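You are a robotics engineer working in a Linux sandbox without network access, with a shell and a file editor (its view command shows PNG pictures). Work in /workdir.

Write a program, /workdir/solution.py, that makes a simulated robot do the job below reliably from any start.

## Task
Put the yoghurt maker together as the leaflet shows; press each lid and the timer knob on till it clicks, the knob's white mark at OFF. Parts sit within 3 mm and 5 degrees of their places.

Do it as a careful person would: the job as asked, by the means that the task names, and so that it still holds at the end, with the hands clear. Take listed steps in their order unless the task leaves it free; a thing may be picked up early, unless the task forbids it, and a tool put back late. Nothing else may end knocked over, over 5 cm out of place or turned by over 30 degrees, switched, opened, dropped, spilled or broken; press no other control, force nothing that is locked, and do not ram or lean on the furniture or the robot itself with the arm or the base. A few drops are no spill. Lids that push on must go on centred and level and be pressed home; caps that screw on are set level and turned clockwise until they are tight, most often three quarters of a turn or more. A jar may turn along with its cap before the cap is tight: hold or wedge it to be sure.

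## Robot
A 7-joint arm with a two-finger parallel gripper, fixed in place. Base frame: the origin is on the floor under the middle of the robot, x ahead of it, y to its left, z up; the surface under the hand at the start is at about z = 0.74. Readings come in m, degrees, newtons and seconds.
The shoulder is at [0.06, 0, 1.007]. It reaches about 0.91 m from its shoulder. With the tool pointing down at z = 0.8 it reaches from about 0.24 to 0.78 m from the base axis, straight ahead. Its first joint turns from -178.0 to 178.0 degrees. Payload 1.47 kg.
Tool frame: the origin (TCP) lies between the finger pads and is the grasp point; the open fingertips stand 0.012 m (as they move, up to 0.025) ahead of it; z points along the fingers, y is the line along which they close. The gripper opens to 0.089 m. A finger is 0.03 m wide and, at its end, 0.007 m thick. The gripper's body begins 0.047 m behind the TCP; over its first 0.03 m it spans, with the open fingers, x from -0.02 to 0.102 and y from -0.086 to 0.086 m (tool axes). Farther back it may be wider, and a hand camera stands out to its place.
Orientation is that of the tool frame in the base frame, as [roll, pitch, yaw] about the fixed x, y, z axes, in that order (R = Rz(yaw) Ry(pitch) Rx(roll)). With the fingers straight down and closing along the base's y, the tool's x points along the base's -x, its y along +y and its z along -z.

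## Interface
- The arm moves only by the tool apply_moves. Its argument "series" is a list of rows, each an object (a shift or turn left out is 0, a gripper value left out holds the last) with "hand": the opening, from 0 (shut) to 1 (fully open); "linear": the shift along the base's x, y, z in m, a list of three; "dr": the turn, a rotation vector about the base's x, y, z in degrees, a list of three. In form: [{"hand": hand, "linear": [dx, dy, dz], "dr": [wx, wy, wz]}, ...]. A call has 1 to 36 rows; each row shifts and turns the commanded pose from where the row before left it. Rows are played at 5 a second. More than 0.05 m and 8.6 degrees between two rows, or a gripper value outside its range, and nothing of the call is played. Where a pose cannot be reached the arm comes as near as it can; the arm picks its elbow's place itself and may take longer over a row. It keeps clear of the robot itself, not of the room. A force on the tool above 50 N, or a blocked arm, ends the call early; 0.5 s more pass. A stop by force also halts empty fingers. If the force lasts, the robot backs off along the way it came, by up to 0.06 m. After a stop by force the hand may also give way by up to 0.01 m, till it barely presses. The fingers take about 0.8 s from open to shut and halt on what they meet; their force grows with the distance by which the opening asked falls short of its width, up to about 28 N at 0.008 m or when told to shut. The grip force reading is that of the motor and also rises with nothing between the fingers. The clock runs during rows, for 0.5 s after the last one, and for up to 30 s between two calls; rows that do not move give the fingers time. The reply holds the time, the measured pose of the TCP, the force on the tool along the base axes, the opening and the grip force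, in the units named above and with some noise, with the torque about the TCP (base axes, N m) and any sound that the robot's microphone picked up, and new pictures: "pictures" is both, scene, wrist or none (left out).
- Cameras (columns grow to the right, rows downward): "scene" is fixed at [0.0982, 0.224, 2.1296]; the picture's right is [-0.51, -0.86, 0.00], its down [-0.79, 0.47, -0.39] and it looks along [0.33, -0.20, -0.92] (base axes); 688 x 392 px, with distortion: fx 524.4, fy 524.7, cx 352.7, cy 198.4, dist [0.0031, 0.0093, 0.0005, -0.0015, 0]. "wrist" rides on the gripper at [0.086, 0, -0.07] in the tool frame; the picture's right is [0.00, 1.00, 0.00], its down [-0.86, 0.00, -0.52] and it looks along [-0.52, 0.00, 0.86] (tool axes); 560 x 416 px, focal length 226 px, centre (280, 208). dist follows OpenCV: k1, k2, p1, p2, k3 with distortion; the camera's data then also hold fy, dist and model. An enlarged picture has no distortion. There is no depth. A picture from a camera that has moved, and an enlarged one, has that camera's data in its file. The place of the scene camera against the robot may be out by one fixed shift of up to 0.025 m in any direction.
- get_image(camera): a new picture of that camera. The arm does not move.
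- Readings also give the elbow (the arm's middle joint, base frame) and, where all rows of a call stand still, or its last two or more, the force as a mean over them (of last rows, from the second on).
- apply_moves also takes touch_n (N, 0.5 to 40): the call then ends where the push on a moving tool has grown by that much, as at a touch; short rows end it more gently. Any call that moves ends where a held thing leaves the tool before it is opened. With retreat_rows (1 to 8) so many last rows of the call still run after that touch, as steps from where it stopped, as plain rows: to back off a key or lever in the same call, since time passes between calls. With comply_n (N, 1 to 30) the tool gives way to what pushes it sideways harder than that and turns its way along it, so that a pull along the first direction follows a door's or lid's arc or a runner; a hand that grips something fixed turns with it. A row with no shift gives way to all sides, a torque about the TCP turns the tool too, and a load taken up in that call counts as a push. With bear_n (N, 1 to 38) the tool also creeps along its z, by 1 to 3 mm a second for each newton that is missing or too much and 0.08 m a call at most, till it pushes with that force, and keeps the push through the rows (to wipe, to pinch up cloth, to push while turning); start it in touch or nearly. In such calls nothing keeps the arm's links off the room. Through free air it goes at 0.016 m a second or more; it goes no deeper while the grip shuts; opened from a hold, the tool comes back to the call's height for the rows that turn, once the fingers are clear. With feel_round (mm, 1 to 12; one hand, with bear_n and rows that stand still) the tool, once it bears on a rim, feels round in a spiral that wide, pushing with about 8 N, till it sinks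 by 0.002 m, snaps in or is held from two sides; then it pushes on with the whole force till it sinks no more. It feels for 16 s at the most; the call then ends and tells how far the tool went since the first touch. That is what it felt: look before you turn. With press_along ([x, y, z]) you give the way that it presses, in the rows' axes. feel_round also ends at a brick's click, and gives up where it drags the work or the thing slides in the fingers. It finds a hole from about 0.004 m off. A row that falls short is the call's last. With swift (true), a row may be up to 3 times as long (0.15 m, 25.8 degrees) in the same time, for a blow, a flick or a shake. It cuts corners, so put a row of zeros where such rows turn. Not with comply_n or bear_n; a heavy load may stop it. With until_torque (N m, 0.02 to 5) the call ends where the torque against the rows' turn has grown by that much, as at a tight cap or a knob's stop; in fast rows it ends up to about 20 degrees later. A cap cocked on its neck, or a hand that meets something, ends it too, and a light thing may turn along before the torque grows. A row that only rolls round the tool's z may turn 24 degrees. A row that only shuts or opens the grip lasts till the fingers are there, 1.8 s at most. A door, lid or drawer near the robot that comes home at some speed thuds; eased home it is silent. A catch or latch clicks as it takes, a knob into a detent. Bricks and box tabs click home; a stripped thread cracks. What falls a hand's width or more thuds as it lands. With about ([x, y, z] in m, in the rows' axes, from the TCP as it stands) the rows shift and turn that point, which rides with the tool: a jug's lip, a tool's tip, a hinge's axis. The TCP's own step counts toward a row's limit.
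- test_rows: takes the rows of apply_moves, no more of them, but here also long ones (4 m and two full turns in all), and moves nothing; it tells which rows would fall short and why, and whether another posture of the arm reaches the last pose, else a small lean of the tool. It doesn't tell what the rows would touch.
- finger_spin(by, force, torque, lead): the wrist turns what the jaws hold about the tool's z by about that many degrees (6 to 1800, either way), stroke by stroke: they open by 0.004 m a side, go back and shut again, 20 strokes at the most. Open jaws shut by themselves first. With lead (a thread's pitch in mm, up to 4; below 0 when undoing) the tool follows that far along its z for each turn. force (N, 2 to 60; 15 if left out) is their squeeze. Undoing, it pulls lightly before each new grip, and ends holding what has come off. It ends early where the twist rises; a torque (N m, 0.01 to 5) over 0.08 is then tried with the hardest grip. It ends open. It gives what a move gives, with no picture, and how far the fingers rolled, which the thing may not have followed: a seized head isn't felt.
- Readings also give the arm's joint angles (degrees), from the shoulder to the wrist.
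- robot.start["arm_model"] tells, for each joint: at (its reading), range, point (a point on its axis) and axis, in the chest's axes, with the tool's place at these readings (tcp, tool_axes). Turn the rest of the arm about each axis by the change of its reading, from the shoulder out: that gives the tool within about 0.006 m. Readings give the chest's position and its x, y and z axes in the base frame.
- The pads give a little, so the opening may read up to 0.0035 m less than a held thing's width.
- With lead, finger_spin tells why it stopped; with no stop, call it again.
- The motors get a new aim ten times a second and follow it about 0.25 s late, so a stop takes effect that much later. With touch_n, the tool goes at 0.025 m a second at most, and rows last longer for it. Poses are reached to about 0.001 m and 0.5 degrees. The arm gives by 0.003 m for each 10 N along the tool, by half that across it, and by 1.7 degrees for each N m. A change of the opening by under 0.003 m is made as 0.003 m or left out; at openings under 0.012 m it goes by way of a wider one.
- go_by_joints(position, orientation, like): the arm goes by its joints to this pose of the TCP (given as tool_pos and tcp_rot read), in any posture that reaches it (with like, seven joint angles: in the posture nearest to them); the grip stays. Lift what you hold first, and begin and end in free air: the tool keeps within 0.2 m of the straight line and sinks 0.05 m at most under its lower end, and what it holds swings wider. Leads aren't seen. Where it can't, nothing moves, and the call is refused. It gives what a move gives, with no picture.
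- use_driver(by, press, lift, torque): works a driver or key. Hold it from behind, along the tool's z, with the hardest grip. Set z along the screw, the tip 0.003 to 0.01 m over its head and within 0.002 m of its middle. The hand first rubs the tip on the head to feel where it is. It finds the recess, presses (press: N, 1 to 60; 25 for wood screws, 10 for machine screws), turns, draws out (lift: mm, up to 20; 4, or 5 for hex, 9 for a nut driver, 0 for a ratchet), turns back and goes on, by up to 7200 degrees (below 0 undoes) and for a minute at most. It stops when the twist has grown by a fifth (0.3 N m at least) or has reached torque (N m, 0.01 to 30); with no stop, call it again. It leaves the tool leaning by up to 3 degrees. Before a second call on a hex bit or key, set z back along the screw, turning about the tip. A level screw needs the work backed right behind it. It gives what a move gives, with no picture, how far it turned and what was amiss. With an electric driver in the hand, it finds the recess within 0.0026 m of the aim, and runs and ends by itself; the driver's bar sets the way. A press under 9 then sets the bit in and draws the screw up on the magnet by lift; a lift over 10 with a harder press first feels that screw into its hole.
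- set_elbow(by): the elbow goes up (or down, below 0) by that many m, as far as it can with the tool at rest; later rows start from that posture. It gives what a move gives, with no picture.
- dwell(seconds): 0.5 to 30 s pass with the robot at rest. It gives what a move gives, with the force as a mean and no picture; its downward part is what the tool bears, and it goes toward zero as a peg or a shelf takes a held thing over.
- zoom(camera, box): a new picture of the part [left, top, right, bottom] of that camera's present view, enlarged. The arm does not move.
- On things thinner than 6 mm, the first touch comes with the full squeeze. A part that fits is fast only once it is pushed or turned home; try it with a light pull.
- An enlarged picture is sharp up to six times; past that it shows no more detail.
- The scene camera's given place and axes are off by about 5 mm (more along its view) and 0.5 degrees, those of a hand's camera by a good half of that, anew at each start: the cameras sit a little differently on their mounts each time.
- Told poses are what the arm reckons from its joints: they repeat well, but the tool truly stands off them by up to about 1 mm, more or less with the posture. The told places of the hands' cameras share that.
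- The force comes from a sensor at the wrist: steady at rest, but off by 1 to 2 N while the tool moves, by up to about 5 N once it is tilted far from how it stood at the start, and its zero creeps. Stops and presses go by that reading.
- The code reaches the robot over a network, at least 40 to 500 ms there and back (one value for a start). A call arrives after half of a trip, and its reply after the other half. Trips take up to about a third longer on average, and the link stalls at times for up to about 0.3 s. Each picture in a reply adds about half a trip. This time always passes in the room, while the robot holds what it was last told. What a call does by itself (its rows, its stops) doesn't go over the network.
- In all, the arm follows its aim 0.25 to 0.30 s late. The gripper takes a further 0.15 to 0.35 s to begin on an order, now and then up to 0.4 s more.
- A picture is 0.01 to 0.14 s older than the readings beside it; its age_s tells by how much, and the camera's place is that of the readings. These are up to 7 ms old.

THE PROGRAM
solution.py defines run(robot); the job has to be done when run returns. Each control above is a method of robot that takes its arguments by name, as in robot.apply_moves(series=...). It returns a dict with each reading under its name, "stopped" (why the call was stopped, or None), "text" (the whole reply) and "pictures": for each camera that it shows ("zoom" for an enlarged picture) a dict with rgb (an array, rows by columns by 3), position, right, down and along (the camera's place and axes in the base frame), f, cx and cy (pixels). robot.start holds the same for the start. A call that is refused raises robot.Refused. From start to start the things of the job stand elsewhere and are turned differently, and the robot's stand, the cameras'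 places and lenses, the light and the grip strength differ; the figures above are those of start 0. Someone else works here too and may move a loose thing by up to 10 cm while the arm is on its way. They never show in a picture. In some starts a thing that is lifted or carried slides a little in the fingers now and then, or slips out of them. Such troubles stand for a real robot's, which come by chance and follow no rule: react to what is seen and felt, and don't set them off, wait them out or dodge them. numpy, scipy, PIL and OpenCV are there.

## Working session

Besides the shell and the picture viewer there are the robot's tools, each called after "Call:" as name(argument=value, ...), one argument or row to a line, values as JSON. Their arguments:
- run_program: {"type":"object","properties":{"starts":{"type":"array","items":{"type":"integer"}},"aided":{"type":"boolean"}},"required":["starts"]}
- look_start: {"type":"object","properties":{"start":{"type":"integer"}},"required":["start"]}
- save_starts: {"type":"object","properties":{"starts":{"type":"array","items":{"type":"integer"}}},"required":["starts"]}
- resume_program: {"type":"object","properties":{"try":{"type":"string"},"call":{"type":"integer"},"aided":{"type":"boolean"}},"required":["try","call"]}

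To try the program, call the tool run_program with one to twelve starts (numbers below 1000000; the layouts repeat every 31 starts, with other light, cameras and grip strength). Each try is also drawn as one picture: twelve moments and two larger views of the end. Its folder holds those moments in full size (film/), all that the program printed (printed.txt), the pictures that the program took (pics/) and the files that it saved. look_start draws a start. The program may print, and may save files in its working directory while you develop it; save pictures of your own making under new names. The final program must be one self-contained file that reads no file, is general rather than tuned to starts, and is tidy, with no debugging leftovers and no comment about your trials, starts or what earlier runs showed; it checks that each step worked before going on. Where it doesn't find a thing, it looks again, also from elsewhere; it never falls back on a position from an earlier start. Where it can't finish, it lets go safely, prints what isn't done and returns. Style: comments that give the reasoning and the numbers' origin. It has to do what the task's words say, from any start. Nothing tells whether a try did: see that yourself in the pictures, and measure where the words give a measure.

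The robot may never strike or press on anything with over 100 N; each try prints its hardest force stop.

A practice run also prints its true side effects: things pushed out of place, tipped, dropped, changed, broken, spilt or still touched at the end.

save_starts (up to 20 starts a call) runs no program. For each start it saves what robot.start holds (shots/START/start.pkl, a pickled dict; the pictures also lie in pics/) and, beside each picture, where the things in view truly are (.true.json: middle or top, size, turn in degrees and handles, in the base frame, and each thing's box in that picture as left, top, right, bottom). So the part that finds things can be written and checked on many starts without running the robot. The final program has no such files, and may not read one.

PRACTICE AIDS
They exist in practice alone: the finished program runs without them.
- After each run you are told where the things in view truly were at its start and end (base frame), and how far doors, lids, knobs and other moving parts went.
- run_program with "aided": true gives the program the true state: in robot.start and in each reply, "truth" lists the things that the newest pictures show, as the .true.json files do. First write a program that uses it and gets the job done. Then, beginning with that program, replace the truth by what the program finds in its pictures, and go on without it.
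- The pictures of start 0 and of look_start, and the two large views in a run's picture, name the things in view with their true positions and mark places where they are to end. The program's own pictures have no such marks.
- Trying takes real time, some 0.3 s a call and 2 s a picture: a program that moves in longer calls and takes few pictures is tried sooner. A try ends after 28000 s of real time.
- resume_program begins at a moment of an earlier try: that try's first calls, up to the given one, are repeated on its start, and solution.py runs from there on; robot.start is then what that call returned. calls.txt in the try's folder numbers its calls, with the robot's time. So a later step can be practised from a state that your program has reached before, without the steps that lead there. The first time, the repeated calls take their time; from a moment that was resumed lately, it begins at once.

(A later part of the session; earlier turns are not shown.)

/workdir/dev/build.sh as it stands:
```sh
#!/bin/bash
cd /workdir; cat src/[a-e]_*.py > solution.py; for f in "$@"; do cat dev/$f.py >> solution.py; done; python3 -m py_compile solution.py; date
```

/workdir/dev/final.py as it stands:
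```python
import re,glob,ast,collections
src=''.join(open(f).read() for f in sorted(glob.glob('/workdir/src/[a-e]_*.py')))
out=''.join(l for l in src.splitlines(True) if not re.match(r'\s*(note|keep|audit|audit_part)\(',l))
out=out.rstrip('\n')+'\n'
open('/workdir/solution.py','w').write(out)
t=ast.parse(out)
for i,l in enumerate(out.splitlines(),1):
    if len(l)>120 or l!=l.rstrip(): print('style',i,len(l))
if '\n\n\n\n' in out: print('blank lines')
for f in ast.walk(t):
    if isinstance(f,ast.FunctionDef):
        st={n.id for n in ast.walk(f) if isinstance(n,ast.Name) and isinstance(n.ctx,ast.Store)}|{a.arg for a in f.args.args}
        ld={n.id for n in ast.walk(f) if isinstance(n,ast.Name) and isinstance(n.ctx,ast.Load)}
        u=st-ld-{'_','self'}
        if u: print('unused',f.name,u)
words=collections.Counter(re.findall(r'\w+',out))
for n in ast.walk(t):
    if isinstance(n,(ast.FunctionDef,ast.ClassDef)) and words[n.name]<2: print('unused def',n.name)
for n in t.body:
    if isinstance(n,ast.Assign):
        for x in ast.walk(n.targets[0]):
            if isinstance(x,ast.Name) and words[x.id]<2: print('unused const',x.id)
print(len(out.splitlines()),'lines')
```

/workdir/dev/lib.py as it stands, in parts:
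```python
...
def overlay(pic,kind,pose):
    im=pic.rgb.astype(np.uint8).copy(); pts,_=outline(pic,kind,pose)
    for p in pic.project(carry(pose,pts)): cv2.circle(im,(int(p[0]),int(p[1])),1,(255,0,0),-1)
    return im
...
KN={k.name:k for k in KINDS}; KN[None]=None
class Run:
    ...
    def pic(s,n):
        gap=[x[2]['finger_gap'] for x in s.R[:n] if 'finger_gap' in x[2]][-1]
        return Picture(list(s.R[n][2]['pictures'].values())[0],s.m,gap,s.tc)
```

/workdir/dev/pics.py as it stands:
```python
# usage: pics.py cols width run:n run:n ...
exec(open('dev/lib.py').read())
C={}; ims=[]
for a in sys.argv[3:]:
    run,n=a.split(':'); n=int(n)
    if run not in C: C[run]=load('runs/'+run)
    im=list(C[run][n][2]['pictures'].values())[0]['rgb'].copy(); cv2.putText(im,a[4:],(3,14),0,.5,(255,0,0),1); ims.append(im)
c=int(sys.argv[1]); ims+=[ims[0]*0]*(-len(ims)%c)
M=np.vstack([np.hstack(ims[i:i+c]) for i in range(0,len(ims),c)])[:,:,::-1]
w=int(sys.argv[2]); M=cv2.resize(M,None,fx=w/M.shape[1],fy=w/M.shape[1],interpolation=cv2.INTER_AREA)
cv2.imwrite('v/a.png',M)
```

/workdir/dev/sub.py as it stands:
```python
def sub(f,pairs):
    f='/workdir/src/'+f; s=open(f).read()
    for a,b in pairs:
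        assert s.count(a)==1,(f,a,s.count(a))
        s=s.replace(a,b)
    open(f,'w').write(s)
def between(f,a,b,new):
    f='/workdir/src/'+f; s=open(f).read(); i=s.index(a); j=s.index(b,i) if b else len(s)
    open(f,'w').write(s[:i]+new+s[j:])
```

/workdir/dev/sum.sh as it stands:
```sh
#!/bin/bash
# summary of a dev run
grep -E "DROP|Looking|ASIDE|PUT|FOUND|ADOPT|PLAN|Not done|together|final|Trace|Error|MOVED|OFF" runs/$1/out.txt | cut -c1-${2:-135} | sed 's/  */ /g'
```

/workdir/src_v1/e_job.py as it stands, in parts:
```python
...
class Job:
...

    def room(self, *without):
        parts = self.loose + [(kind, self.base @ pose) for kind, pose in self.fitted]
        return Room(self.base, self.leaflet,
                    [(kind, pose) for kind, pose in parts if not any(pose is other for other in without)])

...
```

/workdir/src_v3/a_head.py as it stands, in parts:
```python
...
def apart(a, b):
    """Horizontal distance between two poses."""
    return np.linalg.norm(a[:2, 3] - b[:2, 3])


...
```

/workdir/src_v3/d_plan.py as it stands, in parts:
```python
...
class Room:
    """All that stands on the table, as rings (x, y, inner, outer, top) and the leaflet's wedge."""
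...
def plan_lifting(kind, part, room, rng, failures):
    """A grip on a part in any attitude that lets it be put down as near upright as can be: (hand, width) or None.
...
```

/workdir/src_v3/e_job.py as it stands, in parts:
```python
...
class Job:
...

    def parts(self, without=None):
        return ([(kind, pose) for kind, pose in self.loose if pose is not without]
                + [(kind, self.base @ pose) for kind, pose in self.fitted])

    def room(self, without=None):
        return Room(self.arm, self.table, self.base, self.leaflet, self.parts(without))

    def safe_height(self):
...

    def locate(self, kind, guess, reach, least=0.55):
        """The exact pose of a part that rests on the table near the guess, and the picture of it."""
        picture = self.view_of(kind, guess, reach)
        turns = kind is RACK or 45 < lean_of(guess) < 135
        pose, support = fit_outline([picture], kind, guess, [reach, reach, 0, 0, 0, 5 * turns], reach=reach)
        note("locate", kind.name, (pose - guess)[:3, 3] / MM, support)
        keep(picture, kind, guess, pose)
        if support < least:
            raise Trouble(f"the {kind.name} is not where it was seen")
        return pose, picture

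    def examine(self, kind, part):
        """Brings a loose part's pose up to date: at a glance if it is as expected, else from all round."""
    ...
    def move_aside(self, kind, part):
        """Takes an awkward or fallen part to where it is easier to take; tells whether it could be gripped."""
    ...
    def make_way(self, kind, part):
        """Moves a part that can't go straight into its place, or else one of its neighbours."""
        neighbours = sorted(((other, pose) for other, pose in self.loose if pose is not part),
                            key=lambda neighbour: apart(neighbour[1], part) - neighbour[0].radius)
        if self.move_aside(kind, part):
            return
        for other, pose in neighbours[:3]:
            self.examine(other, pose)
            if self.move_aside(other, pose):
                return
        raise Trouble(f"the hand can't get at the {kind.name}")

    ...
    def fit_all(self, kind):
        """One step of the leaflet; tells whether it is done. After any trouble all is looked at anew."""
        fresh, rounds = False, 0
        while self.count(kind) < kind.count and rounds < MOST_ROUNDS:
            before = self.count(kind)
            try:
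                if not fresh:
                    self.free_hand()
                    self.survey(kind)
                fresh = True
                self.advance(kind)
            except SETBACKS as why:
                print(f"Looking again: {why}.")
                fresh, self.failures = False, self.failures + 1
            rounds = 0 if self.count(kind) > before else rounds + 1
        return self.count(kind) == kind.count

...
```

View /workdir/v/a.png

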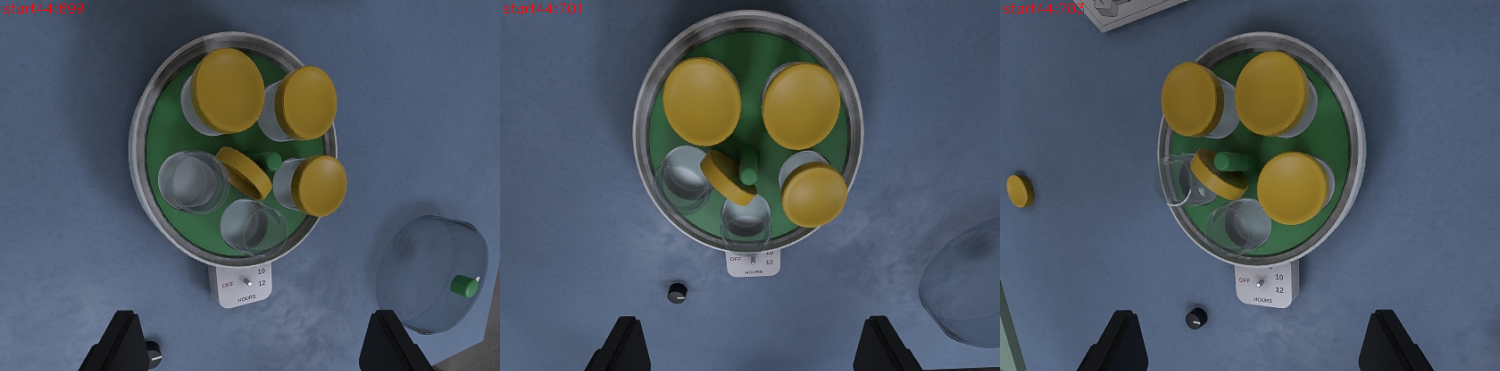

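```bash
cd /workdir; grep -n "self.parts(\|self.room(" src/*.py | cut -c1-150; python3 - <<'EOF'
exec(open('/workdir/dev/sub.py').read())
sub('e_job.py',[('''    def parts(self, without=None):
        return ([(kind, pose) for kind, pose in self.loose if pose is not without]
''','''    def parts(self, *without):
        return ([(kind, pose) for kind, pose in self.loose if not any(pose is other for other in without)]
'''),('''    def room(self, without=None):
        return Room(self.arm, self.table, self.base, self.leaflet, self.parts(without))
''','''    def room(self, *without):
        return Room(self.arm, self.table, self.base, self.leaflet, self.parts(*without))
'''),('''        """Moves a part that can't go straight into its place, or else one of its neighbours."""
        neighbours = sorted(((other, pose) for other, pose in self.loose if pose is not part),
                            key=lambda neighbour: apart(neighbour[1], part) - neighbour[0].radius)
        if self.move_aside(kind, part):
            return
        for other, pose in neighbours[:3]:
            self.examine(other, pose)
            if self.move_aside(other, pose):
                return
''','''        """Moves a part that can't go straight into its place, or else a neighbour that keeps the hand from it."""
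        if self.move_aside(kind, part):
            return
        neighbours = sorted(((other, pose) for other, pose in self.loose if pose is not part),
                            key=lambda neighbour: apart(neighbour[1], part) - neighbour[0].radius)[:3]
        for group in [[neighbour] for neighbour in neighbours] + [neighbours]:
            if plan_lifting(kind, part, self.room(part, *(pose for _, pose in group)), self.rng, self.failures):
                for other, pose in group:
                    self.examine(other, pose)
                    if self.move_aside(other, pose):
                        return
''')])
EOF
python3 dev/final.py; for s in 38 39 45; do echo == $s; dev/sum.sh 022_start$s 130 | grep  "Looking\|DROP" | sed 's/Looking again: //' | grep -v injected | tr '\n' ';' | cut -c1-1200; echo; done
```

```text
src/e_job.py:46:        return Room(self.arm, self.table, self.base, self.leaflet, self.parts(without))
src/e_job.py:49:        return self.room().safe_height
src/e_job.py:83:        outward, room, pictures = turn(UP * bearing(point))[:, 0], self.room(), []
src/e_job.py:155:        if sum(other is kind for other, _ in self.parts()) < kind.count or attempt % 2:
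src/e_job.py:163:        for other, pose in self.parts(part):
src/e_job.py:383:        goal = plan_putting(kind, self.held, self.width, self.room(), self.top_view.margin, self.rng)
src/e_job.py:471:        top, yaw, room = carry(pose, UP * kind.height), yaw_of(self.arm.pose), self.room()
src/e_job.py:514:        plan = plan_lifting(kind, part, self.room(part), self.rng, self.failures)
src/e_job.py:553:            plan = self.stands(kind, part) and plan_fitting(kind, part, goal, self.room(part), STEEPEST[kind])
unused def run
1808 lines
== 38
the rack is not where it was seen.;[50] === DROP rack way [ 0.63 -0.05 0.94];[142] === DROP jar flip [ 0.61 -0.23 0.92];[210] === DROP jar here [ 0.39 -0.4 0.93];the jar is not where it was seen.;[369] === DROP jar flip [ 0.55 -0.32 0.92];[495] === DROP lid flip [ 0.53 -0.34 0.92];[696] === DROP lid here [0.47 0.5 0.9 ];[843] === DROP knob flip [0.51 0.23 0.92];

== 39
[35] === DROP rack near [ 0.63 -0.1 0.94];[118] === DROP jar near [ 0.63 -0.11 0.93];[223] === DROP jar way [ 0.49 -0.23 0.93];[322] === DROP jar flip [ 0.51 -0.3 0.92];[418] === DROP lid flip [ 0.47 -0.4 0.92];[478] === DROP lid way [0.59 0.08 0.9 ];the lid is not where it was seen.;the part slipped out of the fingers.;the lid is not where it was seen.;the lid is not where it was seen.;the lid is not where it was seen.;the lid is not where it was seen.;the lid is not where it was seen.;the lid is not where it was seen.;the lid is not where it was seen.;the lid is not where it was seen.;the lid is not where it was seen.;the lid is not where it was seen.;the lid is not where it was seen.;the lid is not where it was seen.;the lid is not where it was seen.;the lid is not where it was seen.;the knob is not where it was seen.;the part slipped out of the fingers.;

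== 45
[35] === DROP rack near [0.67 0. 0.94];[116] === DROP jar way [ 0.59 -0.09 0.93];[220] === DROP jar flip [ 0.44 -0.28 0.92];[296] === DROP jar near [0.65 0.06 0.93];[421] === DROP lid near [ 0.72 -0.01 0.9 ];the part slipped out of the fingers.;[750] === DROP knob here [ 0.55 -0.34 0.95];the part slipped out of the fingers.;
```

```bash
cd /workdir; n=$(grep -n "slipped out" runs/022_start39/out.txt | head -1 | cut -d: -f1); sed -n "$((n-5)),$((n+42))p" runs/022_start39/out.txt | grep -v "guess" | cut -c1-130 | sed 's/  */ /g'
```

```text
[597] locate lid [2. 0.81 0. ] 1.0
[597] ASIDE lid [0.82 0.41 0.74] 0.0 tilt 48.0 twist -8.33 0.06
[600] locate lid [-0.39 -0.06 0. ] 0.66
[604] locate lid [0.03 0.49 0. ] 0.56
[604] held [-0.23 -0.33 0.3 ] 58.8
Looking again: the part slipped out of the fingers.
[614] survey ['lid', 'lid', 'dome', 'knob']
[616] locate lid [ 0.64 -0.92 0. ] 0.83
[616] PLAN lid [0.59 0.09] 10.0 54.91
[619] locate lid [-0.44 0.2 -0. ] 0.64
[623] locate lid [-0.57 0.32 -0. ] 0.48
Looking again: the lid is not where it was seen.
[638] survey ['lid', 'lid', 'dome', 'knob']
[644] solid lid [ 768.23 -224.74 914.73] 43.99 0.0
[644] FOUND lid None
[647] locate lid [2.06 0.4 0. ] 1.0
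[647] ASIDE lid [0.81 0.41 0.74] 0.0 tilt 44.0 twist -8.56 0.06
[650] locate lid [-0.25 -0.13 0. ] 0.57
[654] locate lid [-0.4 0.61 0. ] 0.58
[654] held [-0.39 -0.29 -0.04] 58.8
[656] hold lid 0.35 [0. 1.28 0. ] 0.98 58.8
[656] truth [-0.29 1.11 0.32] 0 0
[656] PUT lid [ 0.49 -0.4 ] 0.01 44.17 0.03
[659] hold lid 1.3 [ 0. -7.3 0. ] 0.98 58.4
[659] MOVED IN HAND [-1.55 -0.12 -0.61]
[659] TRUTH OFF [ 1.7 0.59 -2.24] 0 8
[663] put [ 0.71 -0.81 0.19] [ 0.2 -0.2 0. ]
[669] locate lid [ 0.3 -0.64 0. ] 0.96
[669] PLAN lid [ 0.49 -0.4 ] 0.0 0.0
[672] locate lid [ 0.06 -0.04 0. ] 0.99
[676] locate lid [0.18 0.04 0. ] 1.0
[676] held [ 0.34 -0.35 0.02] 58.4
[678] hold lid 0.26 [ 0. -0.23 -0. ] 1.0 58.4
[678] truth [-0.85 1.44 0.16] 0 0
[680] hold lid 0.31 [-0. -0.5 0. ] 0.9 58.4
[680] truth [-0.11 0.61 0.18] 0 0
[681] base [-0.3 -0.1 -0.08] 0.67
[681] rack [0.16 0.42 0.2 ] -0.03 0.99
[684] hold lid 0.25 [-0. -0.35 -0. ] 0.93 58.4
[684] truth [-0.1 1.63 0.45] 0 0
[685] base [ 0.31 0.19 -0. ] 0.68
[685] rack [0.07 0.02 0. ] 0.02 0.94
[688] touch [0. 0. 0.] [ 1.03 0.24 -0.16] [ 0.2 -0.2 0.2]
[693] tips 0 [-0.23 -0.47 2.99] 4.06
[702] press [-0.03 -0.47 -1.21] [-2.6 -0.4 19. ] 1
[706] locate lid [-0.14 -0.81 0. ] 0.83
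[706] PLAN lid [0.59 0.09] 10.0 54.91
[709] locate lid [-0.52 0.34 -0. ] 0.62
```

```bash
cd /workdir; sed -n '/^\[709\]/,$p' runs/022_start39/out.txt | grep -E "locate lid|PLAN lid|ASIDE" | cut -c1-80 | sed 's/  */ /g' | head -24 | paste - - - -; python3 - <<'EOF'
exec(open('dev/lib.py').read())
r=Run('022_start39'); ims=[]
for n in (616,619,623,654):
    tool,gap,k,guess,pose,_=r.K[n]; p=r.pic(n); ims.append(overlay(p,KN[k],pose))
cv2.imwrite('v/a.png',cv2.resize(np.hstack(ims)[:,:,::-1],None,fx=.75,fy=.75,interpolation=cv2.INTER_AREA))
EOF
```

```text
[709] locate lid [-0.52 0.34 -0. ] 0.62	[713] locate lid [-0.18 0.21 -0. ] 0.49	[726] locate lid [-0.3 -0.23 0. ] 0.83	[726] PLAN lid [0.59 0.09] 10.0 54.91
[729] locate lid [-0.57 -0.19 0. ] 0.61	[733] locate lid [-0.36 0.47 -0. ] 0.48	[756] locate lid [ 0.14 -0.03 0. ] 0.83	[756] PLAN lid [0.59 0.09] 10.0 54.91
[759] locate lid [ 0.22 0.3 -0. ] 0.63	[763] locate lid [-0.48 -0.2 -0. ] 0.49	[786] locate lid [ 0.37 -0.06 0. ] 0.84	[786] PLAN lid [0.59 0.09] 10.0 54.91
[789] locate lid [-0.32 0.38 -0. ] 0.62	[793] locate lid [-0.35 -0.04 -0. ] 0.48	[806] locate lid [-0.15 -0.81 0. ] 0.82	[806] PLAN lid [0.59 0.09] 10.0 54.91
[809] locate lid [-0.1 0.45 0. ] 0.63	[813] locate lid [-0.83 0.12 -0. ] 0.49	[826] locate lid [-0.44 -0.27 0. ] 0.84	[826] PLAN lid [0.59 0.09] 10.0 54.91
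[829] locate lid [-0.26 -0.09 0. ] 0.62	[833] locate lid [-0.68 0.82 -0. ] 0.49	[856] locate lid [0.17 0.96 0. ] 0.84	[856] PLAN lid [0.59 0.09] 10.0 54.91
```

View /workdir/v/a.png

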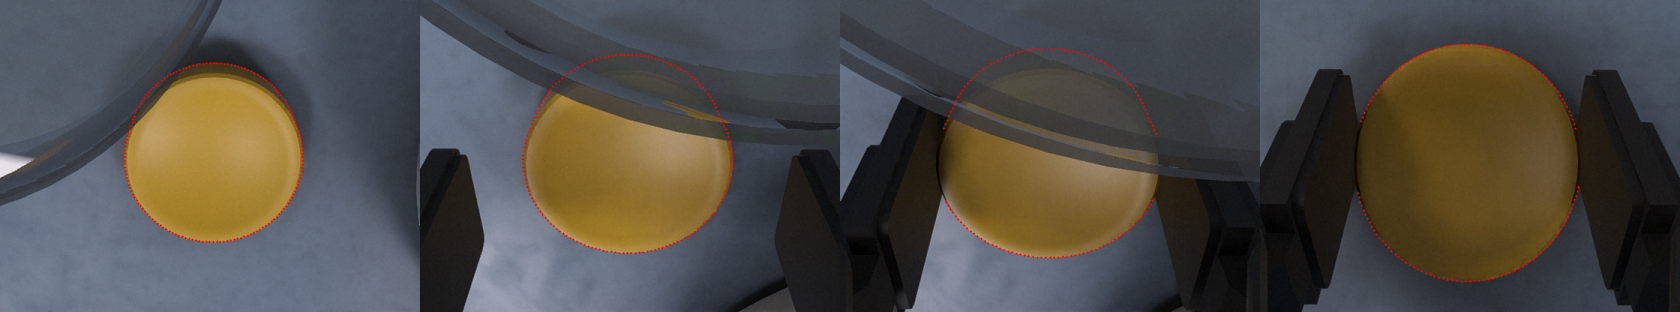

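```bash
cd /workdir; cat runs/01[3-9]*/out.txt runs/02[02]*/out.txt | grep -E "\] locate " | awk '{print $3, $NF}' | python3 -c "
import sys,collections,numpy as np
D=collections.defaultdict(list)
for l in sys.stdin: k,v=l.split(); D[k].append(float(v))
for k,v in D.items(): print(k,np.histogram(v,np.arange(0,1.11,.1))[0])
"; grep -hE "\] locate " runs/01[3-9]*/out.txt runs/02[02]*/out.txt | awk '$NF>=0.2 && $NF<0.47' | sed 's/  */ /g' | paste - - - | cut -c1-200; cat runs/01[3-9]*/out.txt runs/02[02]*/out.txt | grep -E "\] (base|rack) " | awk '{print $2, $NF}' | python3 -c "
import sys,collections,numpy as np
D=collections.defaultdict(list)
for l in sys.stdin: k,v=l.split(); D[k].append(float(v))
for k,v in D.items(): print(k,np.histogram(v,np.arange(0,1.11,.1))[0])
"
```

```text
rack [ 2  0  1  0  0  0  0  0  0 67 51]
jar [  6  10  11   2   2   1  14  26 109 288  58]
lid [  5   2   0   0  14   8  18   2  34 352  30]
dome [19  0  0  0  0  0  0  4  3 18 86]
knob [ 15   6   3   0   4   2   0   2  60 130  23]
[496] locate knob [-3.11 -0.2 -0. ] 0.43	[150] locate jar [-7.47 0.01 -0. ] 0.2	[153] locate jar [ 7.43 -1.1 0. ] 0.38
[223] locate jar [ 4.98 6.59 -0. ] 0.23	[719] locate knob [ 1.59 0.56 -0. ] 0.26	[46] locate rack [-5.72 12.02 -0. ] 0.27
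[230] locate jar [-6.8 -1.22 -0. ] 0.28	[368] locate jar [ 9.5 -8.63 0. ] 0.41	[189] locate jar [11.41 -7.43 -0. ] 0.23
[195] locate jar [-0.19 -0.89 -0. ] 0.33	[201] locate jar [ 6.79 -3.11 -0. ] 0.23	[391] locate jar [ 6.05 -2.24 -0. ] 0.24
[794] locate knob [ 3.45 0.96 -0. ] 0.24	[152] locate jar [ 4.16 -2.95 -0. ] 0.4	[221] locate jar [ 3.28 -15.9 -0. ] 0.23
[271] locate jar [15.04 -3.51 0. ] 0.29	[322] locate jar [ -5.24 -19.59 -0. ] 0.21	[380] locate jar [14.39 -3.76 -0. ] 0.28
[856] locate knob [-3.27 -2.12 0. ] 0.43	[333] locate jar [13.99 -3.96 -0. ] 0.29	[1153] locate knob [-1.13 -1.52 0. ] 0.42
[697] locate knob [-1.26 -0.28 0. ] 0.26		
base [ 12   4   1   0   0   0   2  10 160 192 135]
rack [  0   0   0   0   0   0   0   0  66 325  64]
```

```bash
cd /workdir; python3 - <<'EOF'
exec(open('/workdir/dev/sub.py').read())
sub('e_job.py',[('''    def locate(self, kind, guess, reach, least=0.55):
        """The exact pose of a part that rests on the table near the guess, and the picture of it."""
''','''    def locate(self, kind, guess, reach, least=0.45):
        """The exact pose of a part that rests on the table near the guess, and the picture of it.

        `least` is the share of its outline that must be seen; a neighbour may hide half.
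        """
''')])
EOF
sed -i 's/^SEED=1;/SEED=2;/' dev/x_fall.py; sed -i 's/MODES=\[.*\]; PDROP=.*/MODES=["here","here","here","way","flip"]; PDROP={"rack":.3,"jar":.25,"lid":.25,"dome":.4,"knob":.6}/' dev/x_fall.py; tail -1 dev/x_fall.py; dev/build.sh debug x_fall
```

```text
SEED=2; MODES=["here","here","here","way","flip"]; PDROP={"rack":.3,"jar":.25,"lid":.25,"dome":.4,"knob":.6}
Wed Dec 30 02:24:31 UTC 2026
```

Call:
run_program(
  starts=[63,65,66,67,68,72,74,77],
)

```text
start 63: the program ran to its end; ended at 1279 s after 728 calls; force stops 0; side effects: none; picture: runs/024_start63/film.png
truly, at the start (base frame, m): yoghurt maker base middle [0.632, -0.058, 0.773], turned -77.0 degrees; green jar rack middle [0.804, -0.412, 0.78], turned 161.0 degrees; glass yoghurt jar middle [0.409, -0.022, 0.775], turned 104.0 degrees; glass yoghurt jar middle [0.572, -0.275, 0.775], turned -84.0 degrees; glass yoghurt jar middle [0.366, -0.405, 0.775], turned -51.0 degrees; glass yoghurt jar middle [0.536, -0.521, 0.775], turned -107.0 degrees; glass yoghurt jar middle [0.463, -0.3, 0.775], turned -175.0 degrees; clear dome cover middle [0.635, 0.224, 0.789], turned -92.0 degrees; yellow jar lid middle [0.381, 0.07, 0.747], turned 174.0 degrees; yellow jar lid middle [0.4, 0.179, 0.747], turned 81.0 degrees; yellow jar lid middle [0.409, 0.32, 0.747], turned -96.0 degrees; yellow jar lid middle [0.581, 0.386, 0.747], turned 176.0 degrees; yellow jar lid middle [0.693, 0.383, 0.747], turned -97.0 degrees; black timer knob middle [0.426, -0.156, 0.749], turned 167.0 degrees
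truly, at the end (base frame, m): yoghurt maker base middle [0.632, -0.058, 0.773], turned -77.0 degrees; green jar rack middle [0.659, -0.052, 0.814], turned -149.0 degrees; glass yoghurt jar middle [0.718, -0.076, 0.809], turned 77.0 degrees; glass yoghurt jar middle [0.627, 0.003, 0.809], turned -100.0 degrees; glass yoghurt jar middle [0.653, -0.115, 0.809], turned 72.0 degrees; glass yoghurt jar middle [0.701, -0.005, 0.809], turned -77.0 degrees; clear dome cover middle [0.659, -0.052, 0.847], turned -119.0 degrees; yellow jar lid middle [0.718, -0.076, 0.84], turned 144.0 degrees; yellow jar lid middle [0.701, -0.005, 0.84], turned 54.0 degrees; yellow jar lid middle [0.653, -0.115, 0.84], turned -148.0 degrees; yellow jar lid middle [0.627, 0.003, 0.84], turned 84.0 degrees; yellow jar lid middle [0.597, -0.066, 0.84], turned 156.0 degrees; black timer knob middle [0.527, -0.082, 0.786], turned -77.0 degrees

start 65: the program ran to its end; ended at 1276 s after 773 calls; force stops 0; side effects: none; picture: runs/024_start65/film.png
truly, at the start (base frame, m): yoghurt maker base middle [0.603, 0.02, 0.773], turned -90.0 degrees; green jar rack middle [0.675, -0.231, 0.78], turned -72.0 degrees; glass yoghurt jar middle [0.325, -0.252, 0.775], turned -64.0 degrees; glass yoghurt jar middle [0.5, -0.23, 0.775], turned -89.0 degrees; glass yoghurt jar middle [0.373, -0.391, 0.775], turned -81.0 degrees; glass yoghurt jar middle [0.478, -0.385, 0.775], turned -114.0 degrees; glass yoghurt jar middle [0.762, -0.419, 0.775], turned 149.0 degrees; clear dome cover middle [0.697, 0.264, 0.789], turned -81.0 degrees; yellow jar lid middle [0.363, 0.088, 0.747], turned 156.0 degrees; yellow jar lid middle [0.417, 0.204, 0.747], turned -82.0 degrees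; yellow jar lid middle [0.342, 0.338, 0.747], turned 39.0 degrees; yellow jar lid middle [0.469, 0.385, 0.747], turned -63.0 degrees; yellow jar lid middle [0.725, 0.457, 0.747], turned -69.0 degrees; black timer knob middle [0.395, -0.012, 0.749], turned 160.0 degrees
truly, at the end (base frame, m): yoghurt maker base middle [0.603, 0.02, 0.773], turned -90.0 degrees; green jar rack middle [0.631, 0.02, 0.814], turned -18.0 degrees; glass yoghurt jar middle [0.681, -0.017, 0.809], turned -54.0 degrees; glass yoghurt jar middle [0.681, 0.057, 0.809], turned -14.0 degrees; glass yoghurt jar middle [0.611, -0.04, 0.809], turned 33.0 degrees; glass yoghurt jar middle [0.611, 0.079, 0.809], turned 42.0 degrees; glass yoghurt jar middle [0.567, 0.019, 0.809], turned -176.0 degrees; clear dome cover middle [0.631, 0.02, 0.847], turned -102.0 degrees; yellow jar lid middle [0.681, -0.017, 0.84], turned 136.0 degrees; yellow jar lid middle [0.681, 0.057, 0.84], turned -68.0 degrees; yellow jar lid middle [0.611, -0.04, 0.84], turned -27.0 degrees; yellow jar lid middle [0.611, 0.079, 0.84], turned -93.0 degrees; yellow jar lid middle [0.567, 0.019, 0.84], turned -109.0 degrees; black timer knob middle [0.495, 0.02, 0.786], turned -89.0 degrees

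start 66: the program ran to its end; ended at 1212 s after 680 calls; force stops 0; side effects: ym jar0 was dropped, not set down; ym jar4 was dropped, not set down; ym jar1 was dropped, not set down; picture: runs/024_start66/film.png
truly, at the start (base frame, m): yoghurt maker base middle [0.603, 0.07, 0.773], turned -90.0 degrees; green jar rack middle [0.673, -0.204, 0.78], turned -84.0 degrees; glass yoghurt jar middle [0.403, 0.188, 0.775], turned 112.0 degrees; glass yoghurt jar middle [0.577, -0.41, 0.775], turned -95.0 degrees; glass yoghurt jar middle [0.439, -0.322, 0.775], turned -165.0 degrees; glass yoghurt jar middle [0.762, -0.45, 0.775], turned -85.0 degrees; glass yoghurt jar middle [0.387, -0.102, 0.775], turned -113.0 degrees; clear dome cover middle [0.705, 0.311, 0.789], turned -94.0 degrees; yellow jar lid middle [0.366, 0.285, 0.747], turned 16.0 degrees; yellow jar lid middle [0.458, 0.31, 0.747], turned -115.0 degrees; yellow jar lid middle [0.42, 0.427, 0.747], turned -105.0 degrees; yellow jar lid middle [0.563, 0.483, 0.747], turned 88.0 degrees; yellow jar lid middle [0.55, 0.604, 0.747], turned -171.0 degrees; black timer knob middle [0.402, 0.069, 0.749], turned -53.0 degrees
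truly, at the end (base frame, m): yoghurt maker base middle [0.603, 0.07, 0.773], turned -90.0 degrees; green jar rack middle [0.631, 0.07, 0.814], turned -90.0 degrees; glass yoghurt jar middle [0.682, 0.106, 0.809], turned 131.0 degrees; glass yoghurt jar middle [0.611, 0.129, 0.809], turned -35.0 degrees; glass yoghurt jar middle [0.611, 0.011, 0.809], turned -65.0 degrees; glass yoghurt jar middle [0.681, 0.033, 0.809], turned -134.0 degrees; clear dome cover middle [0.631, 0.07, 0.847], turned -113.0 degrees; yellow jar lid middle [0.681, 0.033, 0.84], turned -24.0 degrees; yellow jar lid middle [0.682, 0.106, 0.84], turned 165.0 degrees; yellow jar lid middle [0.611, 0.011, 0.84], turned -176.0 degrees; yellow jar lid middle [0.611, 0.129, 0.84], turned 88.0 degrees; yellow jar lid middle [0.567, 0.07, 0.84], turned 169.0 degrees; black timer knob middle [0.495, 0.07, 0.786], turned -91.0 degrees

start 67: the program ran to its end; ended at 1038 s after 684 calls; force stops 0; side effects: none; picture: runs/024_start67/film.png
truly, at the start (base frame, m): yoghurt maker base middle [0.603, 0.02, 0.773], turned -90.0 degrees; green jar rack middle [0.693, -0.233, 0.78], turned -77.0 degrees; glass yoghurt jar middle [0.345, 0.007, 0.775], turned -142.0 degrees; glass yoghurt jar middle [0.524, -0.312, 0.775], turned -84.0 degrees; glass yoghurt jar middle [0.428, -0.215, 0.775], turned -78.0 degrees; glass yoghurt jar middle [0.407, -0.302, 0.775], turned 42.0 degrees; glass yoghurt jar middle [0.65, -0.44, 0.775], turned -49.0 degrees; clear dome cover middle [0.703, 0.273, 0.789], turned -92.0 degrees; yellow jar lid middle [0.413, 0.213, 0.747], turned -96.0 degrees; yellow jar lid middle [0.52, 0.242, 0.747], turned -91.0 degrees; yellow jar lid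 middle [0.526, 0.327, 0.747], turned -115.0 degrees; yellow jar lid middle [0.422, 0.447, 0.747], turned 22.0 degrees; yellow jar lid middle [0.698, 0.492, 0.747], turned 147.0 degrees; black timer knob middle [0.428, 0.071, 0.749], turned 96.0 degrees
truly, at the end (base frame, m): yoghurt maker base middle [0.603, 0.02, 0.773], turned -90.0 degrees; green jar rack middle [0.631, 0.02, 0.814], turned -90.0 degrees; glass yoghurt jar middle [0.681, -0.017, 0.809], turned -177.0 degrees; glass yoghurt jar middle [0.61, 0.08, 0.809], turned -113.0 degrees; glass yoghurt jar middle [0.681, 0.057, 0.809], turned 27.0 degrees; glass yoghurt jar middle [0.611, -0.04, 0.809], turned 141.0 degrees; glass yoghurt jar middle [0.568, 0.019, 0.809], turned -13.0 degrees; clear dome cover middle [0.629, 0.02, 0.847], turned -113.0 degrees; yellow jar lid middle [0.681, -0.017, 0.84], turned -132.0 degrees; yellow jar lid middle [0.681, 0.057, 0.84], turned 99.0 degrees; yellow jar lid middle [0.611, -0.04, 0.84], turned 115.0 degrees; yellow jar lid middle [0.61, 0.08, 0.84], turned 146.0 degrees; yellow jar lid middle [0.568, 0.019, 0.84], turned 107.0 degrees; black timer knob middle [0.495, 0.02, 0.786], turned -90.0 degrees

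start 68: the program ran to its end; ended at 1740 s after 1048 calls; force stops 0; side effects: none; picture: runs/024_start68/film.png
truly, at the start (base frame, m): yoghurt maker base middle [0.599, 0.033, 0.773], turned -89.0 degrees; green jar rack middle [0.682, -0.249, 0.78], turned -83.0 degrees; glass yoghurt jar middle [0.5, -0.173, 0.775], turned 152.0 degrees; glass yoghurt jar middle [0.371, -0.188, 0.775], turned -42.0 degrees; glass yoghurt jar middle [0.486, -0.281, 0.775], turned -76.0 degrees; glass yoghurt jar middle [0.456, -0.399, 0.775], turned -21.0 degrees; glass yoghurt jar middle [0.76, -0.452, 0.775], turned -100.0 degrees; clear dome cover middle [0.703, 0.28, 0.789], turned -86.0 degrees; yellow jar lid middle [0.381, 0.168, 0.747], turned -8.0 degrees; yellow jar lid middle [0.487, 0.191, 0.747], turned 179.0 degrees; yellow jar lid middle [0.288, 0.255, 0.747], turned 119.0 degrees; yellow jar lid middle [0.452, 0.385, 0.747], turned 11.0 degrees; yellow jar lid middle [0.68, 0.449, 0.747], turned -2.0 degrees; black timer knob middle [0.383, 0.013, 0.749], turned 22.0 degrees
truly, at the end (base frame, m): yoghurt maker base middle [0.599, 0.033, 0.773], turned -89.0 degrees; green jar rack middle [0.628, 0.034, 0.814], turned -17.0 degrees; glass yoghurt jar middle [0.677, 0.071, 0.809], turned -133.0 degrees; glass yoghurt jar middle [0.679, -0.004, 0.809], turned -132.0 degrees; glass yoghurt jar middle [0.609, -0.027, 0.809], turned 15.0 degrees; glass yoghurt jar middle [0.607, 0.094, 0.809], turned -135.0 degrees; glass yoghurt jar middle [0.565, 0.032, 0.809], turned -68.0 degrees; clear dome cover middle [0.7, 0.39, 0.79], turned 97.0 degrees; yellow jar lid middle [0.677, 0.071, 0.84], turned -87.0 degrees; yellow jar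 lid middle [0.609, -0.027, 0.84], turned 145.0 degrees; yellow jar lid middle [0.679, -0.004, 0.84], turned 75.0 degrees; yellow jar lid middle [0.607, 0.094, 0.84], turned -19.0 degrees; yellow jar lid middle [0.565, 0.032, 0.84], turned 0.0 degrees; black timer knob middle [0.383, 0.013, 0.749], turned 22.0 degrees; leaflet middle [0.929, 0.02, 0.873], turned -90.0 degrees

start 72: the program ran to its end; ended at 980 s after 553 calls; force stops 0; side effects: none; picture: runs/024_start72/film.png
truly, at the start (base frame, m): yoghurt maker base middle [0.603, 0.07, 0.773], turned -90.0 degrees; green jar rack middle [0.688, -0.19, 0.78], turned -77.0 degrees; glass yoghurt jar middle [0.456, -0.107, 0.775], turned -6.0 degrees; glass yoghurt jar middle [0.352, -0.088, 0.775], turned -143.0 degrees; glass yoghurt jar middle [0.494, -0.205, 0.775], turned 24.0 degrees; glass yoghurt jar middle [0.448, -0.392, 0.775], turned 45.0 degrees; glass yoghurt jar middle [0.78, -0.373, 0.775], turned 32.0 degrees; clear dome cover middle [0.678, 0.319, 0.789], turned -88.0 degrees; yellow jar lid middle [0.411, 0.245, 0.747], turned 20.0 degrees; yellow jar lid middle [0.276, 0.256, 0.747], turned 36.0 degrees; yellow jar lid middle [0.419, 0.45, 0.747], turned 119.0 degrees; yellow jar lid middle [0.524, 0.488, 0.747], turned -112.0 degrees; yellow jar lid middle [0.635, 0.502, 0.747], turned -73.0 degrees; black timer knob middle [0.412, 0.026, 0.749], turned 126.0 degrees
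truly, at the end (base frame, m): yoghurt maker base middle [0.603, 0.07, 0.773], turned -90.0 degrees; green jar rack middle [0.631, 0.07, 0.814], turned -18.0 degrees; glass yoghurt jar middle [0.682, 0.108, 0.809], turned 59.0 degrees; glass yoghurt jar middle [0.682, 0.033, 0.809], turned -163.0 degrees; glass yoghurt jar middle [0.611, 0.01, 0.809], turned 110.0 degrees; glass yoghurt jar middle [0.61, 0.131, 0.809], turned 122.0 degrees; glass yoghurt jar middle [0.567, 0.071, 0.809], turned 62.0 degrees; clear dome cover middle [0.631, 0.07, 0.847], turned -108.0 degrees; yellow jar lid middle [0.682, 0.108, 0.84], turned 25.0 degrees; yellow jar lid middle [0.682, 0.033, 0.84], turned -10.0 degrees; yellow jar lid middle [0.611, 0.01, 0.84], turned 105.0 degrees; yellow jar lid middle [0.61, 0.131, 0.84], turned -147.0 degrees; yellow jar lid middle [0.567, 0.071, 0.84], turned -112.0 degrees; black timer knob middle [0.495, 0.07, 0.786], turned -89.0 degrees

start 74: the program ran to its end; ended at 1037 s after 668 calls; force stops 0; side effects: none; picture: runs/024_start74/film.png
truly, at the start (base frame, m): yoghurt maker base middle [0.614, 0.022, 0.773], turned -91.0 degrees; green jar rack middle [0.672, -0.228, 0.78], turned -81.0 degrees; glass yoghurt jar middle [0.307, -0.141, 0.775], turned 50.0 degrees; glass yoghurt jar middle [0.416, -0.216, 0.775], turned -74.0 degrees; glass yoghurt jar middle [0.505, -0.17, 0.775], turned -71.0 degrees; glass yoghurt jar middle [0.567, -0.39, 0.775], turned -81.0 degrees; glass yoghurt jar middle [0.782, -0.398, 0.775], turned 176.0 degrees; clear dome cover middle [0.674, 0.299, 0.789], turned -101.0 degrees; yellow jar lid middle [0.413, 0.155, 0.747], turned -150.0 degrees; yellow jar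 lid middle [0.488, 0.293, 0.747], turned 12.0 degrees; yellow jar lid middle [0.317, 0.332, 0.747], turned -90.0 degrees; yellow jar lid middle [0.457, 0.505, 0.747], turned -109.0 degrees; yellow jar lid middle [0.717, 0.526, 0.747], turned -77.0 degrees; black timer knob middle [0.437, -0.012, 0.749], turned 179.0 degrees
truly, at the end (base frame, m): yoghurt maker base middle [0.614, 0.022, 0.773], turned -91.0 degrees; green jar rack middle [0.642, 0.022, 0.814], turned -91.0 degrees; glass yoghurt jar middle [0.691, -0.015, 0.809], turned -28.0 degrees; glass yoghurt jar middle [0.693, 0.059, 0.809], turned 1.0 degrees; glass yoghurt jar middle [0.621, -0.038, 0.809], turned 7.0 degrees; glass yoghurt jar middle [0.622, 0.083, 0.809], turned -101.0 degrees; glass yoghurt jar middle [0.578, 0.023, 0.809], turned -154.0 degrees; clear dome cover middle [0.642, 0.023, 0.847], turned -127.0 degrees; yellow jar lid middle [0.691, -0.015, 0.84], turned -176.0 degrees; yellow jar lid middle [0.621, -0.038, 0.84], turned -138.0 degrees; yellow jar lid middle [0.693, 0.059, 0.84], turned -94.0 degrees; yellow jar lid middle [0.622, 0.083, 0.84], turned -145.0 degrees; yellow jar lid middle [0.578, 0.023, 0.84], turned -114.0 degrees; black timer knob middle [0.507, 0.024, 0.786], turned -91.0 degrees

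start 77: the program ran to its end; ended at 859 s after 531 calls; force stops 0; side effects: none; picture: runs/024_start77/film.png
truly, at the start (base frame, m): yoghurt maker base middle [0.603, 0.12, 0.773], turned -90.0 degrees; green jar rack middle [0.69, -0.12, 0.78], turned -75.0 degrees; glass yoghurt jar middle [0.289, -0.178, 0.775], turned -122.0 degrees; glass yoghurt jar middle [0.476, -0.049, 0.775], turned 173.0 degrees; glass yoghurt jar middle [0.504, -0.162, 0.775], turned -17.0 degrees; glass yoghurt jar middle [0.39, -0.279, 0.775], turned 159.0 degrees; glass yoghurt jar middle [0.652, -0.333, 0.775], turned -141.0 degrees; clear dome cover middle [0.696, 0.363, 0.789], turned -93.0 degrees; yellow jar lid middle [0.367, 0.366, 0.747], turned 110.0 degrees; yellow jar lid middle [0.529, 0.295, 0.747], turned -111.0 degrees; yellow jar lid middle [0.492, 0.442, 0.747], turned 130.0 degrees; yellow jar lid middle [0.507, 0.54, 0.747], turned 121.0 degrees; yellow jar lid middle [0.635, 0.551, 0.747], turned -174.0 degrees; black timer knob middle [0.346, 0.111, 0.749], turned 73.0 degrees
truly, at the end (base frame, m): yoghurt maker base middle [0.603, 0.12, 0.773], turned -90.0 degrees; green jar rack middle [0.63, 0.12, 0.814], turned -18.0 degrees; glass yoghurt jar middle [0.68, 0.083, 0.809], turned -116.0 degrees; glass yoghurt jar middle [0.68, 0.157, 0.809], turned -131.0 degrees; glass yoghurt jar middle [0.566, 0.12, 0.809], turned 71.0 degrees; glass yoghurt jar middle [0.609, 0.06, 0.809], turned -99.0 degrees; glass yoghurt jar middle [0.609, 0.18, 0.809], turned -171.0 degrees; clear dome cover middle [0.63, 0.119, 0.847], turned -113.0 degrees; yellow jar lid middle [0.68, 0.083, 0.84], turned 65.0 degrees; yellow jar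 lid middle [0.68, 0.157, 0.84], turned 130.0 degrees; yellow jar lid middle [0.609, 0.06, 0.84], turned 70.0 degrees; yellow jar lid middle [0.609, 0.18, 0.84], turned 91.0 degrees; yellow jar lid middle [0.566, 0.12, 0.84], turned 166.0 degrees; black timer knob middle [0.495, 0.12, 0.786], turned -90.0 degrees
```

```bash
cd /workdir; for s in 63 65 66 67 68 72 74 77; do echo "== $s: $(dev/sum.sh 024_start$s 130 | grep  "Looking\|DROP\|Not done" | sed -E 's/Looking again: //; s/\[[0-9]+\] === //; s/ \[.*//; s/is not where it was seen/lost/' | grep -v injected | uniq -c | sed 's/^ *1 //; s/^ *//' | tr '\n' ';' | cut -c1-700)"; done; dev/sum.sh 024_start66 130 | grep -v "PLAN\|MOVED" | head -20; sed -n '/DROP dome/,+22p' runs/024_start68/out.txt | cut -c1-140
```

```text
== 63: DROP jar way;DROP lid here;DROP lid flip;DROP knob flip;
== 65: DROP jar here;2 the part slipped out of the fingers.;DROP jar flip;DROP knob way;
== 66: 4 DROP jar here;DROP lid here;DROP dome here;
== 67: DROP jar here;DROP lid flip;DROP lid way;DROP knob way;
== 68: DROP rack way;the rack lost.;2 DROP jar here;DROP dome way;19 the dome lost.;Not done: 1 x dome not in place; 1 x knob not in place.;
== 72: DROP jar here;DROP knob way;
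== 74: the rack lost.;the part slipped out of the fingers.;DROP lid way;DROP knob here;
== 77: the fingers did not close on the jar.;DROP jar way;
[60] FOUND jar (array([ 387.04, -101.67, 775.15]), 0)
[71] === DROP jar here [ 0.39 -0.1 0.93]
Looking again: injected.
[116] === DROP jar here [0.4 0.19 0.93]
Looking again: injected.
[184] === DROP jar here [ 0.58 -0.41 0.93]
Looking again: injected.
[201] FOUND jar (array([ 509.56, -518.75, 766.95]), 90)
[201] ASIDE jar [ 0.53 -0.49 0.77] 90.0 tilt 29.6 twist -65.69 0.05
[209] PUT jar [ 0.63 -0.19] 0.0 62.0 0.0
[229] FOUND jar (array([ 635.26, -192.25, 775.15]), 0)
[253] ASIDE jar [ 0.76 -0.45 0.74] 0.0 tilt 36.0 twist 2.73 0.05
[262] PUT jar [ 0.49 -0.23] 0.22 35.93 -0.01
[279] FOUND jar (array([ 487.07, -233.85, 775.15]), 0)
[290] === DROP jar here [ 0.49 -0.23 0.93]
Looking again: injected.
[457] === DROP lid here [0.56 0.48 0.9 ]
Looking again: injected.
[568] === DROP dome here [0.71 0.31 0.98]
Looking again: injected.
[583] === DROP dome way [0.64 0.08 0.98]
Looking again: injected.
[592] survey ['dome', 'knob']
[595] locate dome [16.64  3.07 -0.  ] 0.02
[602] solid dome [620.88 345.16 868.4 ] 10.69 0.0
[602] FOUND dome None
Looking again: the dome is not where it was seen.
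[615] survey ['dome', 'knob']
[621] solid dome [633.14  30.57 821.23] 32.18 0.9
[621] FOUND dome None
[624] locate dome [0. 0. 0.] 0.0
[631] solid dome [642.58 292.99 870.08] 96.82 0.0
[631] FOUND dome None
Looking again: the dome is not where it was seen.
[644] survey ['dome', 'knob']
[650] solid dome [633.15  30.41 821.07] 31.6 0.91
[650] FOUND dome None
[653] locate dome [0. 0. 0.] 0.0
[660] solid dome [738.78 384.07 844.14] 8.83 0.0
[660] FOUND dome None
Looking again: the dome is not where it was seen.
[669] survey ['dome', 'knob']
[672] locate dome [18.26  2.95 -0.  ] 0.01
```

```bash
cd /workdir; grep -E "touch|DROP|PLAN|calib| put " runs/024_start66/out.txt | cut -c1-120 | sed 's/  */ /g' | head -30; grep -E "thud|heard" runs/024_start66/log.txt | sed -E 's/ \{.*t=/ t=/; s/ p=.*q=\[[^]]*\]//' | cut -c1-110 | head; echo; grep -E "thud" runs/024_start6[578]/log.txt | sed -E 's/ \{.*t=/ t=/; s/ p=.*q=\[[^]]*\]//' | cut -c1-130 | head -12
```

```text
[20] calibrate [629.43 70.01 740.15] -179.98 [-0.4 -1.38 -1.03] [-0.22 -0.05 -0.17] 0.93 38
[22] PLAN rack [ 0.67 -0.2 ] 0.0 10.0
[40] touch [0. 0. 0.] [ 0.44 -0.26 -0.55] [0.3 0.1 0.5]
[60] PLAN jar [ 0.39 -0.1 ] 0.0 0.0
[71] === DROP jar here [ 0.39 -0.1 0.93]
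[82] PLAN jar [ 0.39 -0.1 ] 0.0 0.0
[101] touch [0. 0. 0.] [ 1.19 -0.77 0.01] [ 0.1 -0.1 0.8]
[105] PLAN jar [0.4 0.19] 0.0 0.0
[116] === DROP jar here [0.4 0.19 0.93]
[127] PLAN jar [0.4 0.19] 0.0 0.0
[146] touch [0. 0. 0.] [ 0.94 0.26 -0.02] [ 0.2 -0.1 0.9]
[150] PLAN jar [ 0.44 -0.32] 0.0 0.0
[169] touch [0. 0. 0.] [ 0.51 0.19 -0.8 ] [ 0.1 -0.1 0.8]
[173] PLAN jar [ 0.58 -0.41] 0.0 0.0
[184] === DROP jar here [ 0.58 -0.41 0.93]
[217] put [ 1.49 -0.84 -0.62] [-0.1 -1.2 1.1]
[229] PLAN jar [ 0.64 -0.19] 0.0 0.0
[248] touch [0. 0. 0.] [ 0.81 0.39 -0.48] [-0.3 -0.1 0.6]
[269] put [ 1.6 -0.19 0.29] [-0.1 -0.5 1.4]
[279] PLAN jar [ 0.49 -0.23] 0.0 0.0
[290] === DROP jar here [ 0.49 -0.23 0.93]
[301] PLAN jar [ 0.49 -0.23] 0.0 0.0
[320] touch [0. 0. 0.] [ 1.08 -0.13 0.96] [-0.4 -0.1 0.5]
[333] PLAN lid [0.37 0.28] 0.0 0.0
[352] touch [0. 0. 0.] [ 0.69 -0.21 0.04] [-0.2 -0.1 0.5]
[373] PLAN lid [0.46 0.31] 0.0 0.0
[392] touch [0. 0. 0.] [ 1.25 -0.22 0.03] [ 0. -0.2 0.3]
[409] PLAN lid [0.42 0.43] 0.0 0.0
[428] touch [0. 0. 0.] [ 1.16 -0.03 -0.03] [-0.3 -0.3 0.4]
[446] PLAN lid [0.56 0.48] 5.0 0.0
70 apply t=124.3 mean force: [0.31, -0.06, -0.08] / heard: thud
115 apply t=203.7 mean force: [0.1, -0.1, -0.14] / heard: thud
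183 apply t=327.4 mean force: [0.1, -0.31, -0.24] / heard: thud
289 apply t=534.8 mean force: [-0.05, -0.08, -0.42] / heard: thud
369 apply t=673.9 heard: snap
405 apply t=732.5 heard: snap
442 apply t=792.3 heard: snap
456 apply t=818.5 mean force: [-0.2, 0.03, -0.54] / heard: thud
503 apply t=897.7 heard: snap
543 apply t=963.4 heard: snap

runs/024_start65/log.txt:134 apply t=215.8 mean force: [-0.38, 0.16, 0.25] / heard: thud
runs/024_start65/log.txt:658 apply t=1064.6 mean force: [0.0, -0.08, 0.34] / heard: thud
runs/024_start67/log.txt:134 apply t=193.6 mean force: [-0.11, -0.19, -0.17] / heard: thud
runs/024_start67/log.txt:494 apply t=751.6 mean force: [-0.89, 0.16, -0.26] / heard: thud
runs/024_start67/log.txt:605 apply t=908.8 mean force: [-1.06, 0.22, -0.19] / heard: thud
runs/024_start68/log.txt:135 apply t=240.2 mean force: [-0.06, 0.24, -0.21] / heard: thud
runs/024_start68/log.txt:256 apply t=444.3 mean force: [-0.23, -0.09, -0.03] / heard: thud
```

```bash
cd /workdir; python3 dev/pics.py 3 1400 024_start68:588 024_start68:590 024_start68:600 2>&1 | tail -1; grep -E "^(58[4-9]|59.|60[0-2]) (zoom|get)" runs/024_start68/log.txt | tr '\n' ' '
```

```text
588 get_image 590 get_image 592 get_image 595 zoom 598 zoom 600 zoom 602 zoom 
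```

View /workdir/v/a.png

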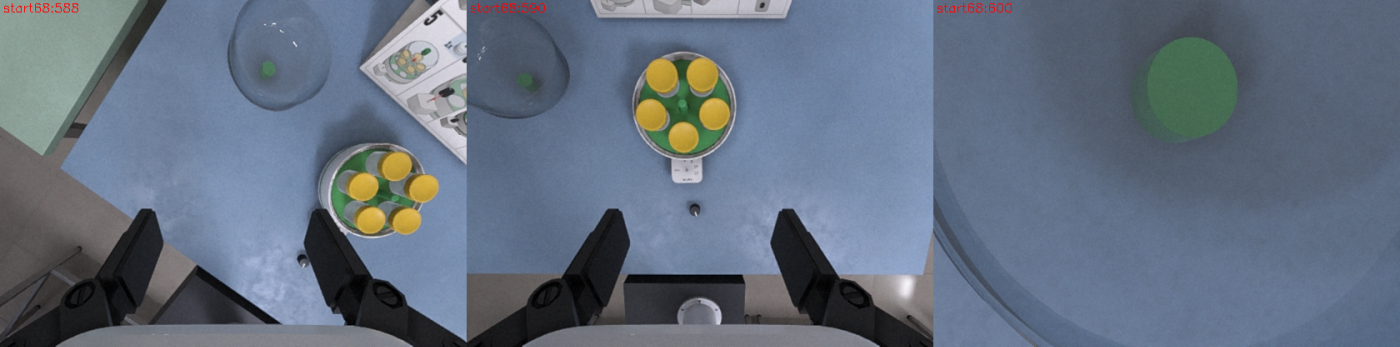

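```bash
cd /workdir
cat > dev/brief.sh <<'EOF'
#!/bin/bash
# one line per try of a run number
for d in runs/$1_start*; do f=$d/out.txt; [ -f $f ] || f=$d/printed.txt
echo "== $(basename $d): $(grep -E "Looking|DROP|Not done|together|Trace|Error" $f | sed -E 's/Looking again: //; s/\[[0-9]+\] === //; s/ \[.*//; s/is not where it was seen/lost/; s/The yoghurt maker is put together/OK/' | grep -v injected | uniq -c | sed 's/^ *1 //; s/^ *//' | tr '\n' ';' | cut -c1-700)"; done
EOF
chmod +x dev/brief.sh; dev/build.sh debug
```

```text
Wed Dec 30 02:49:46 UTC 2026
```

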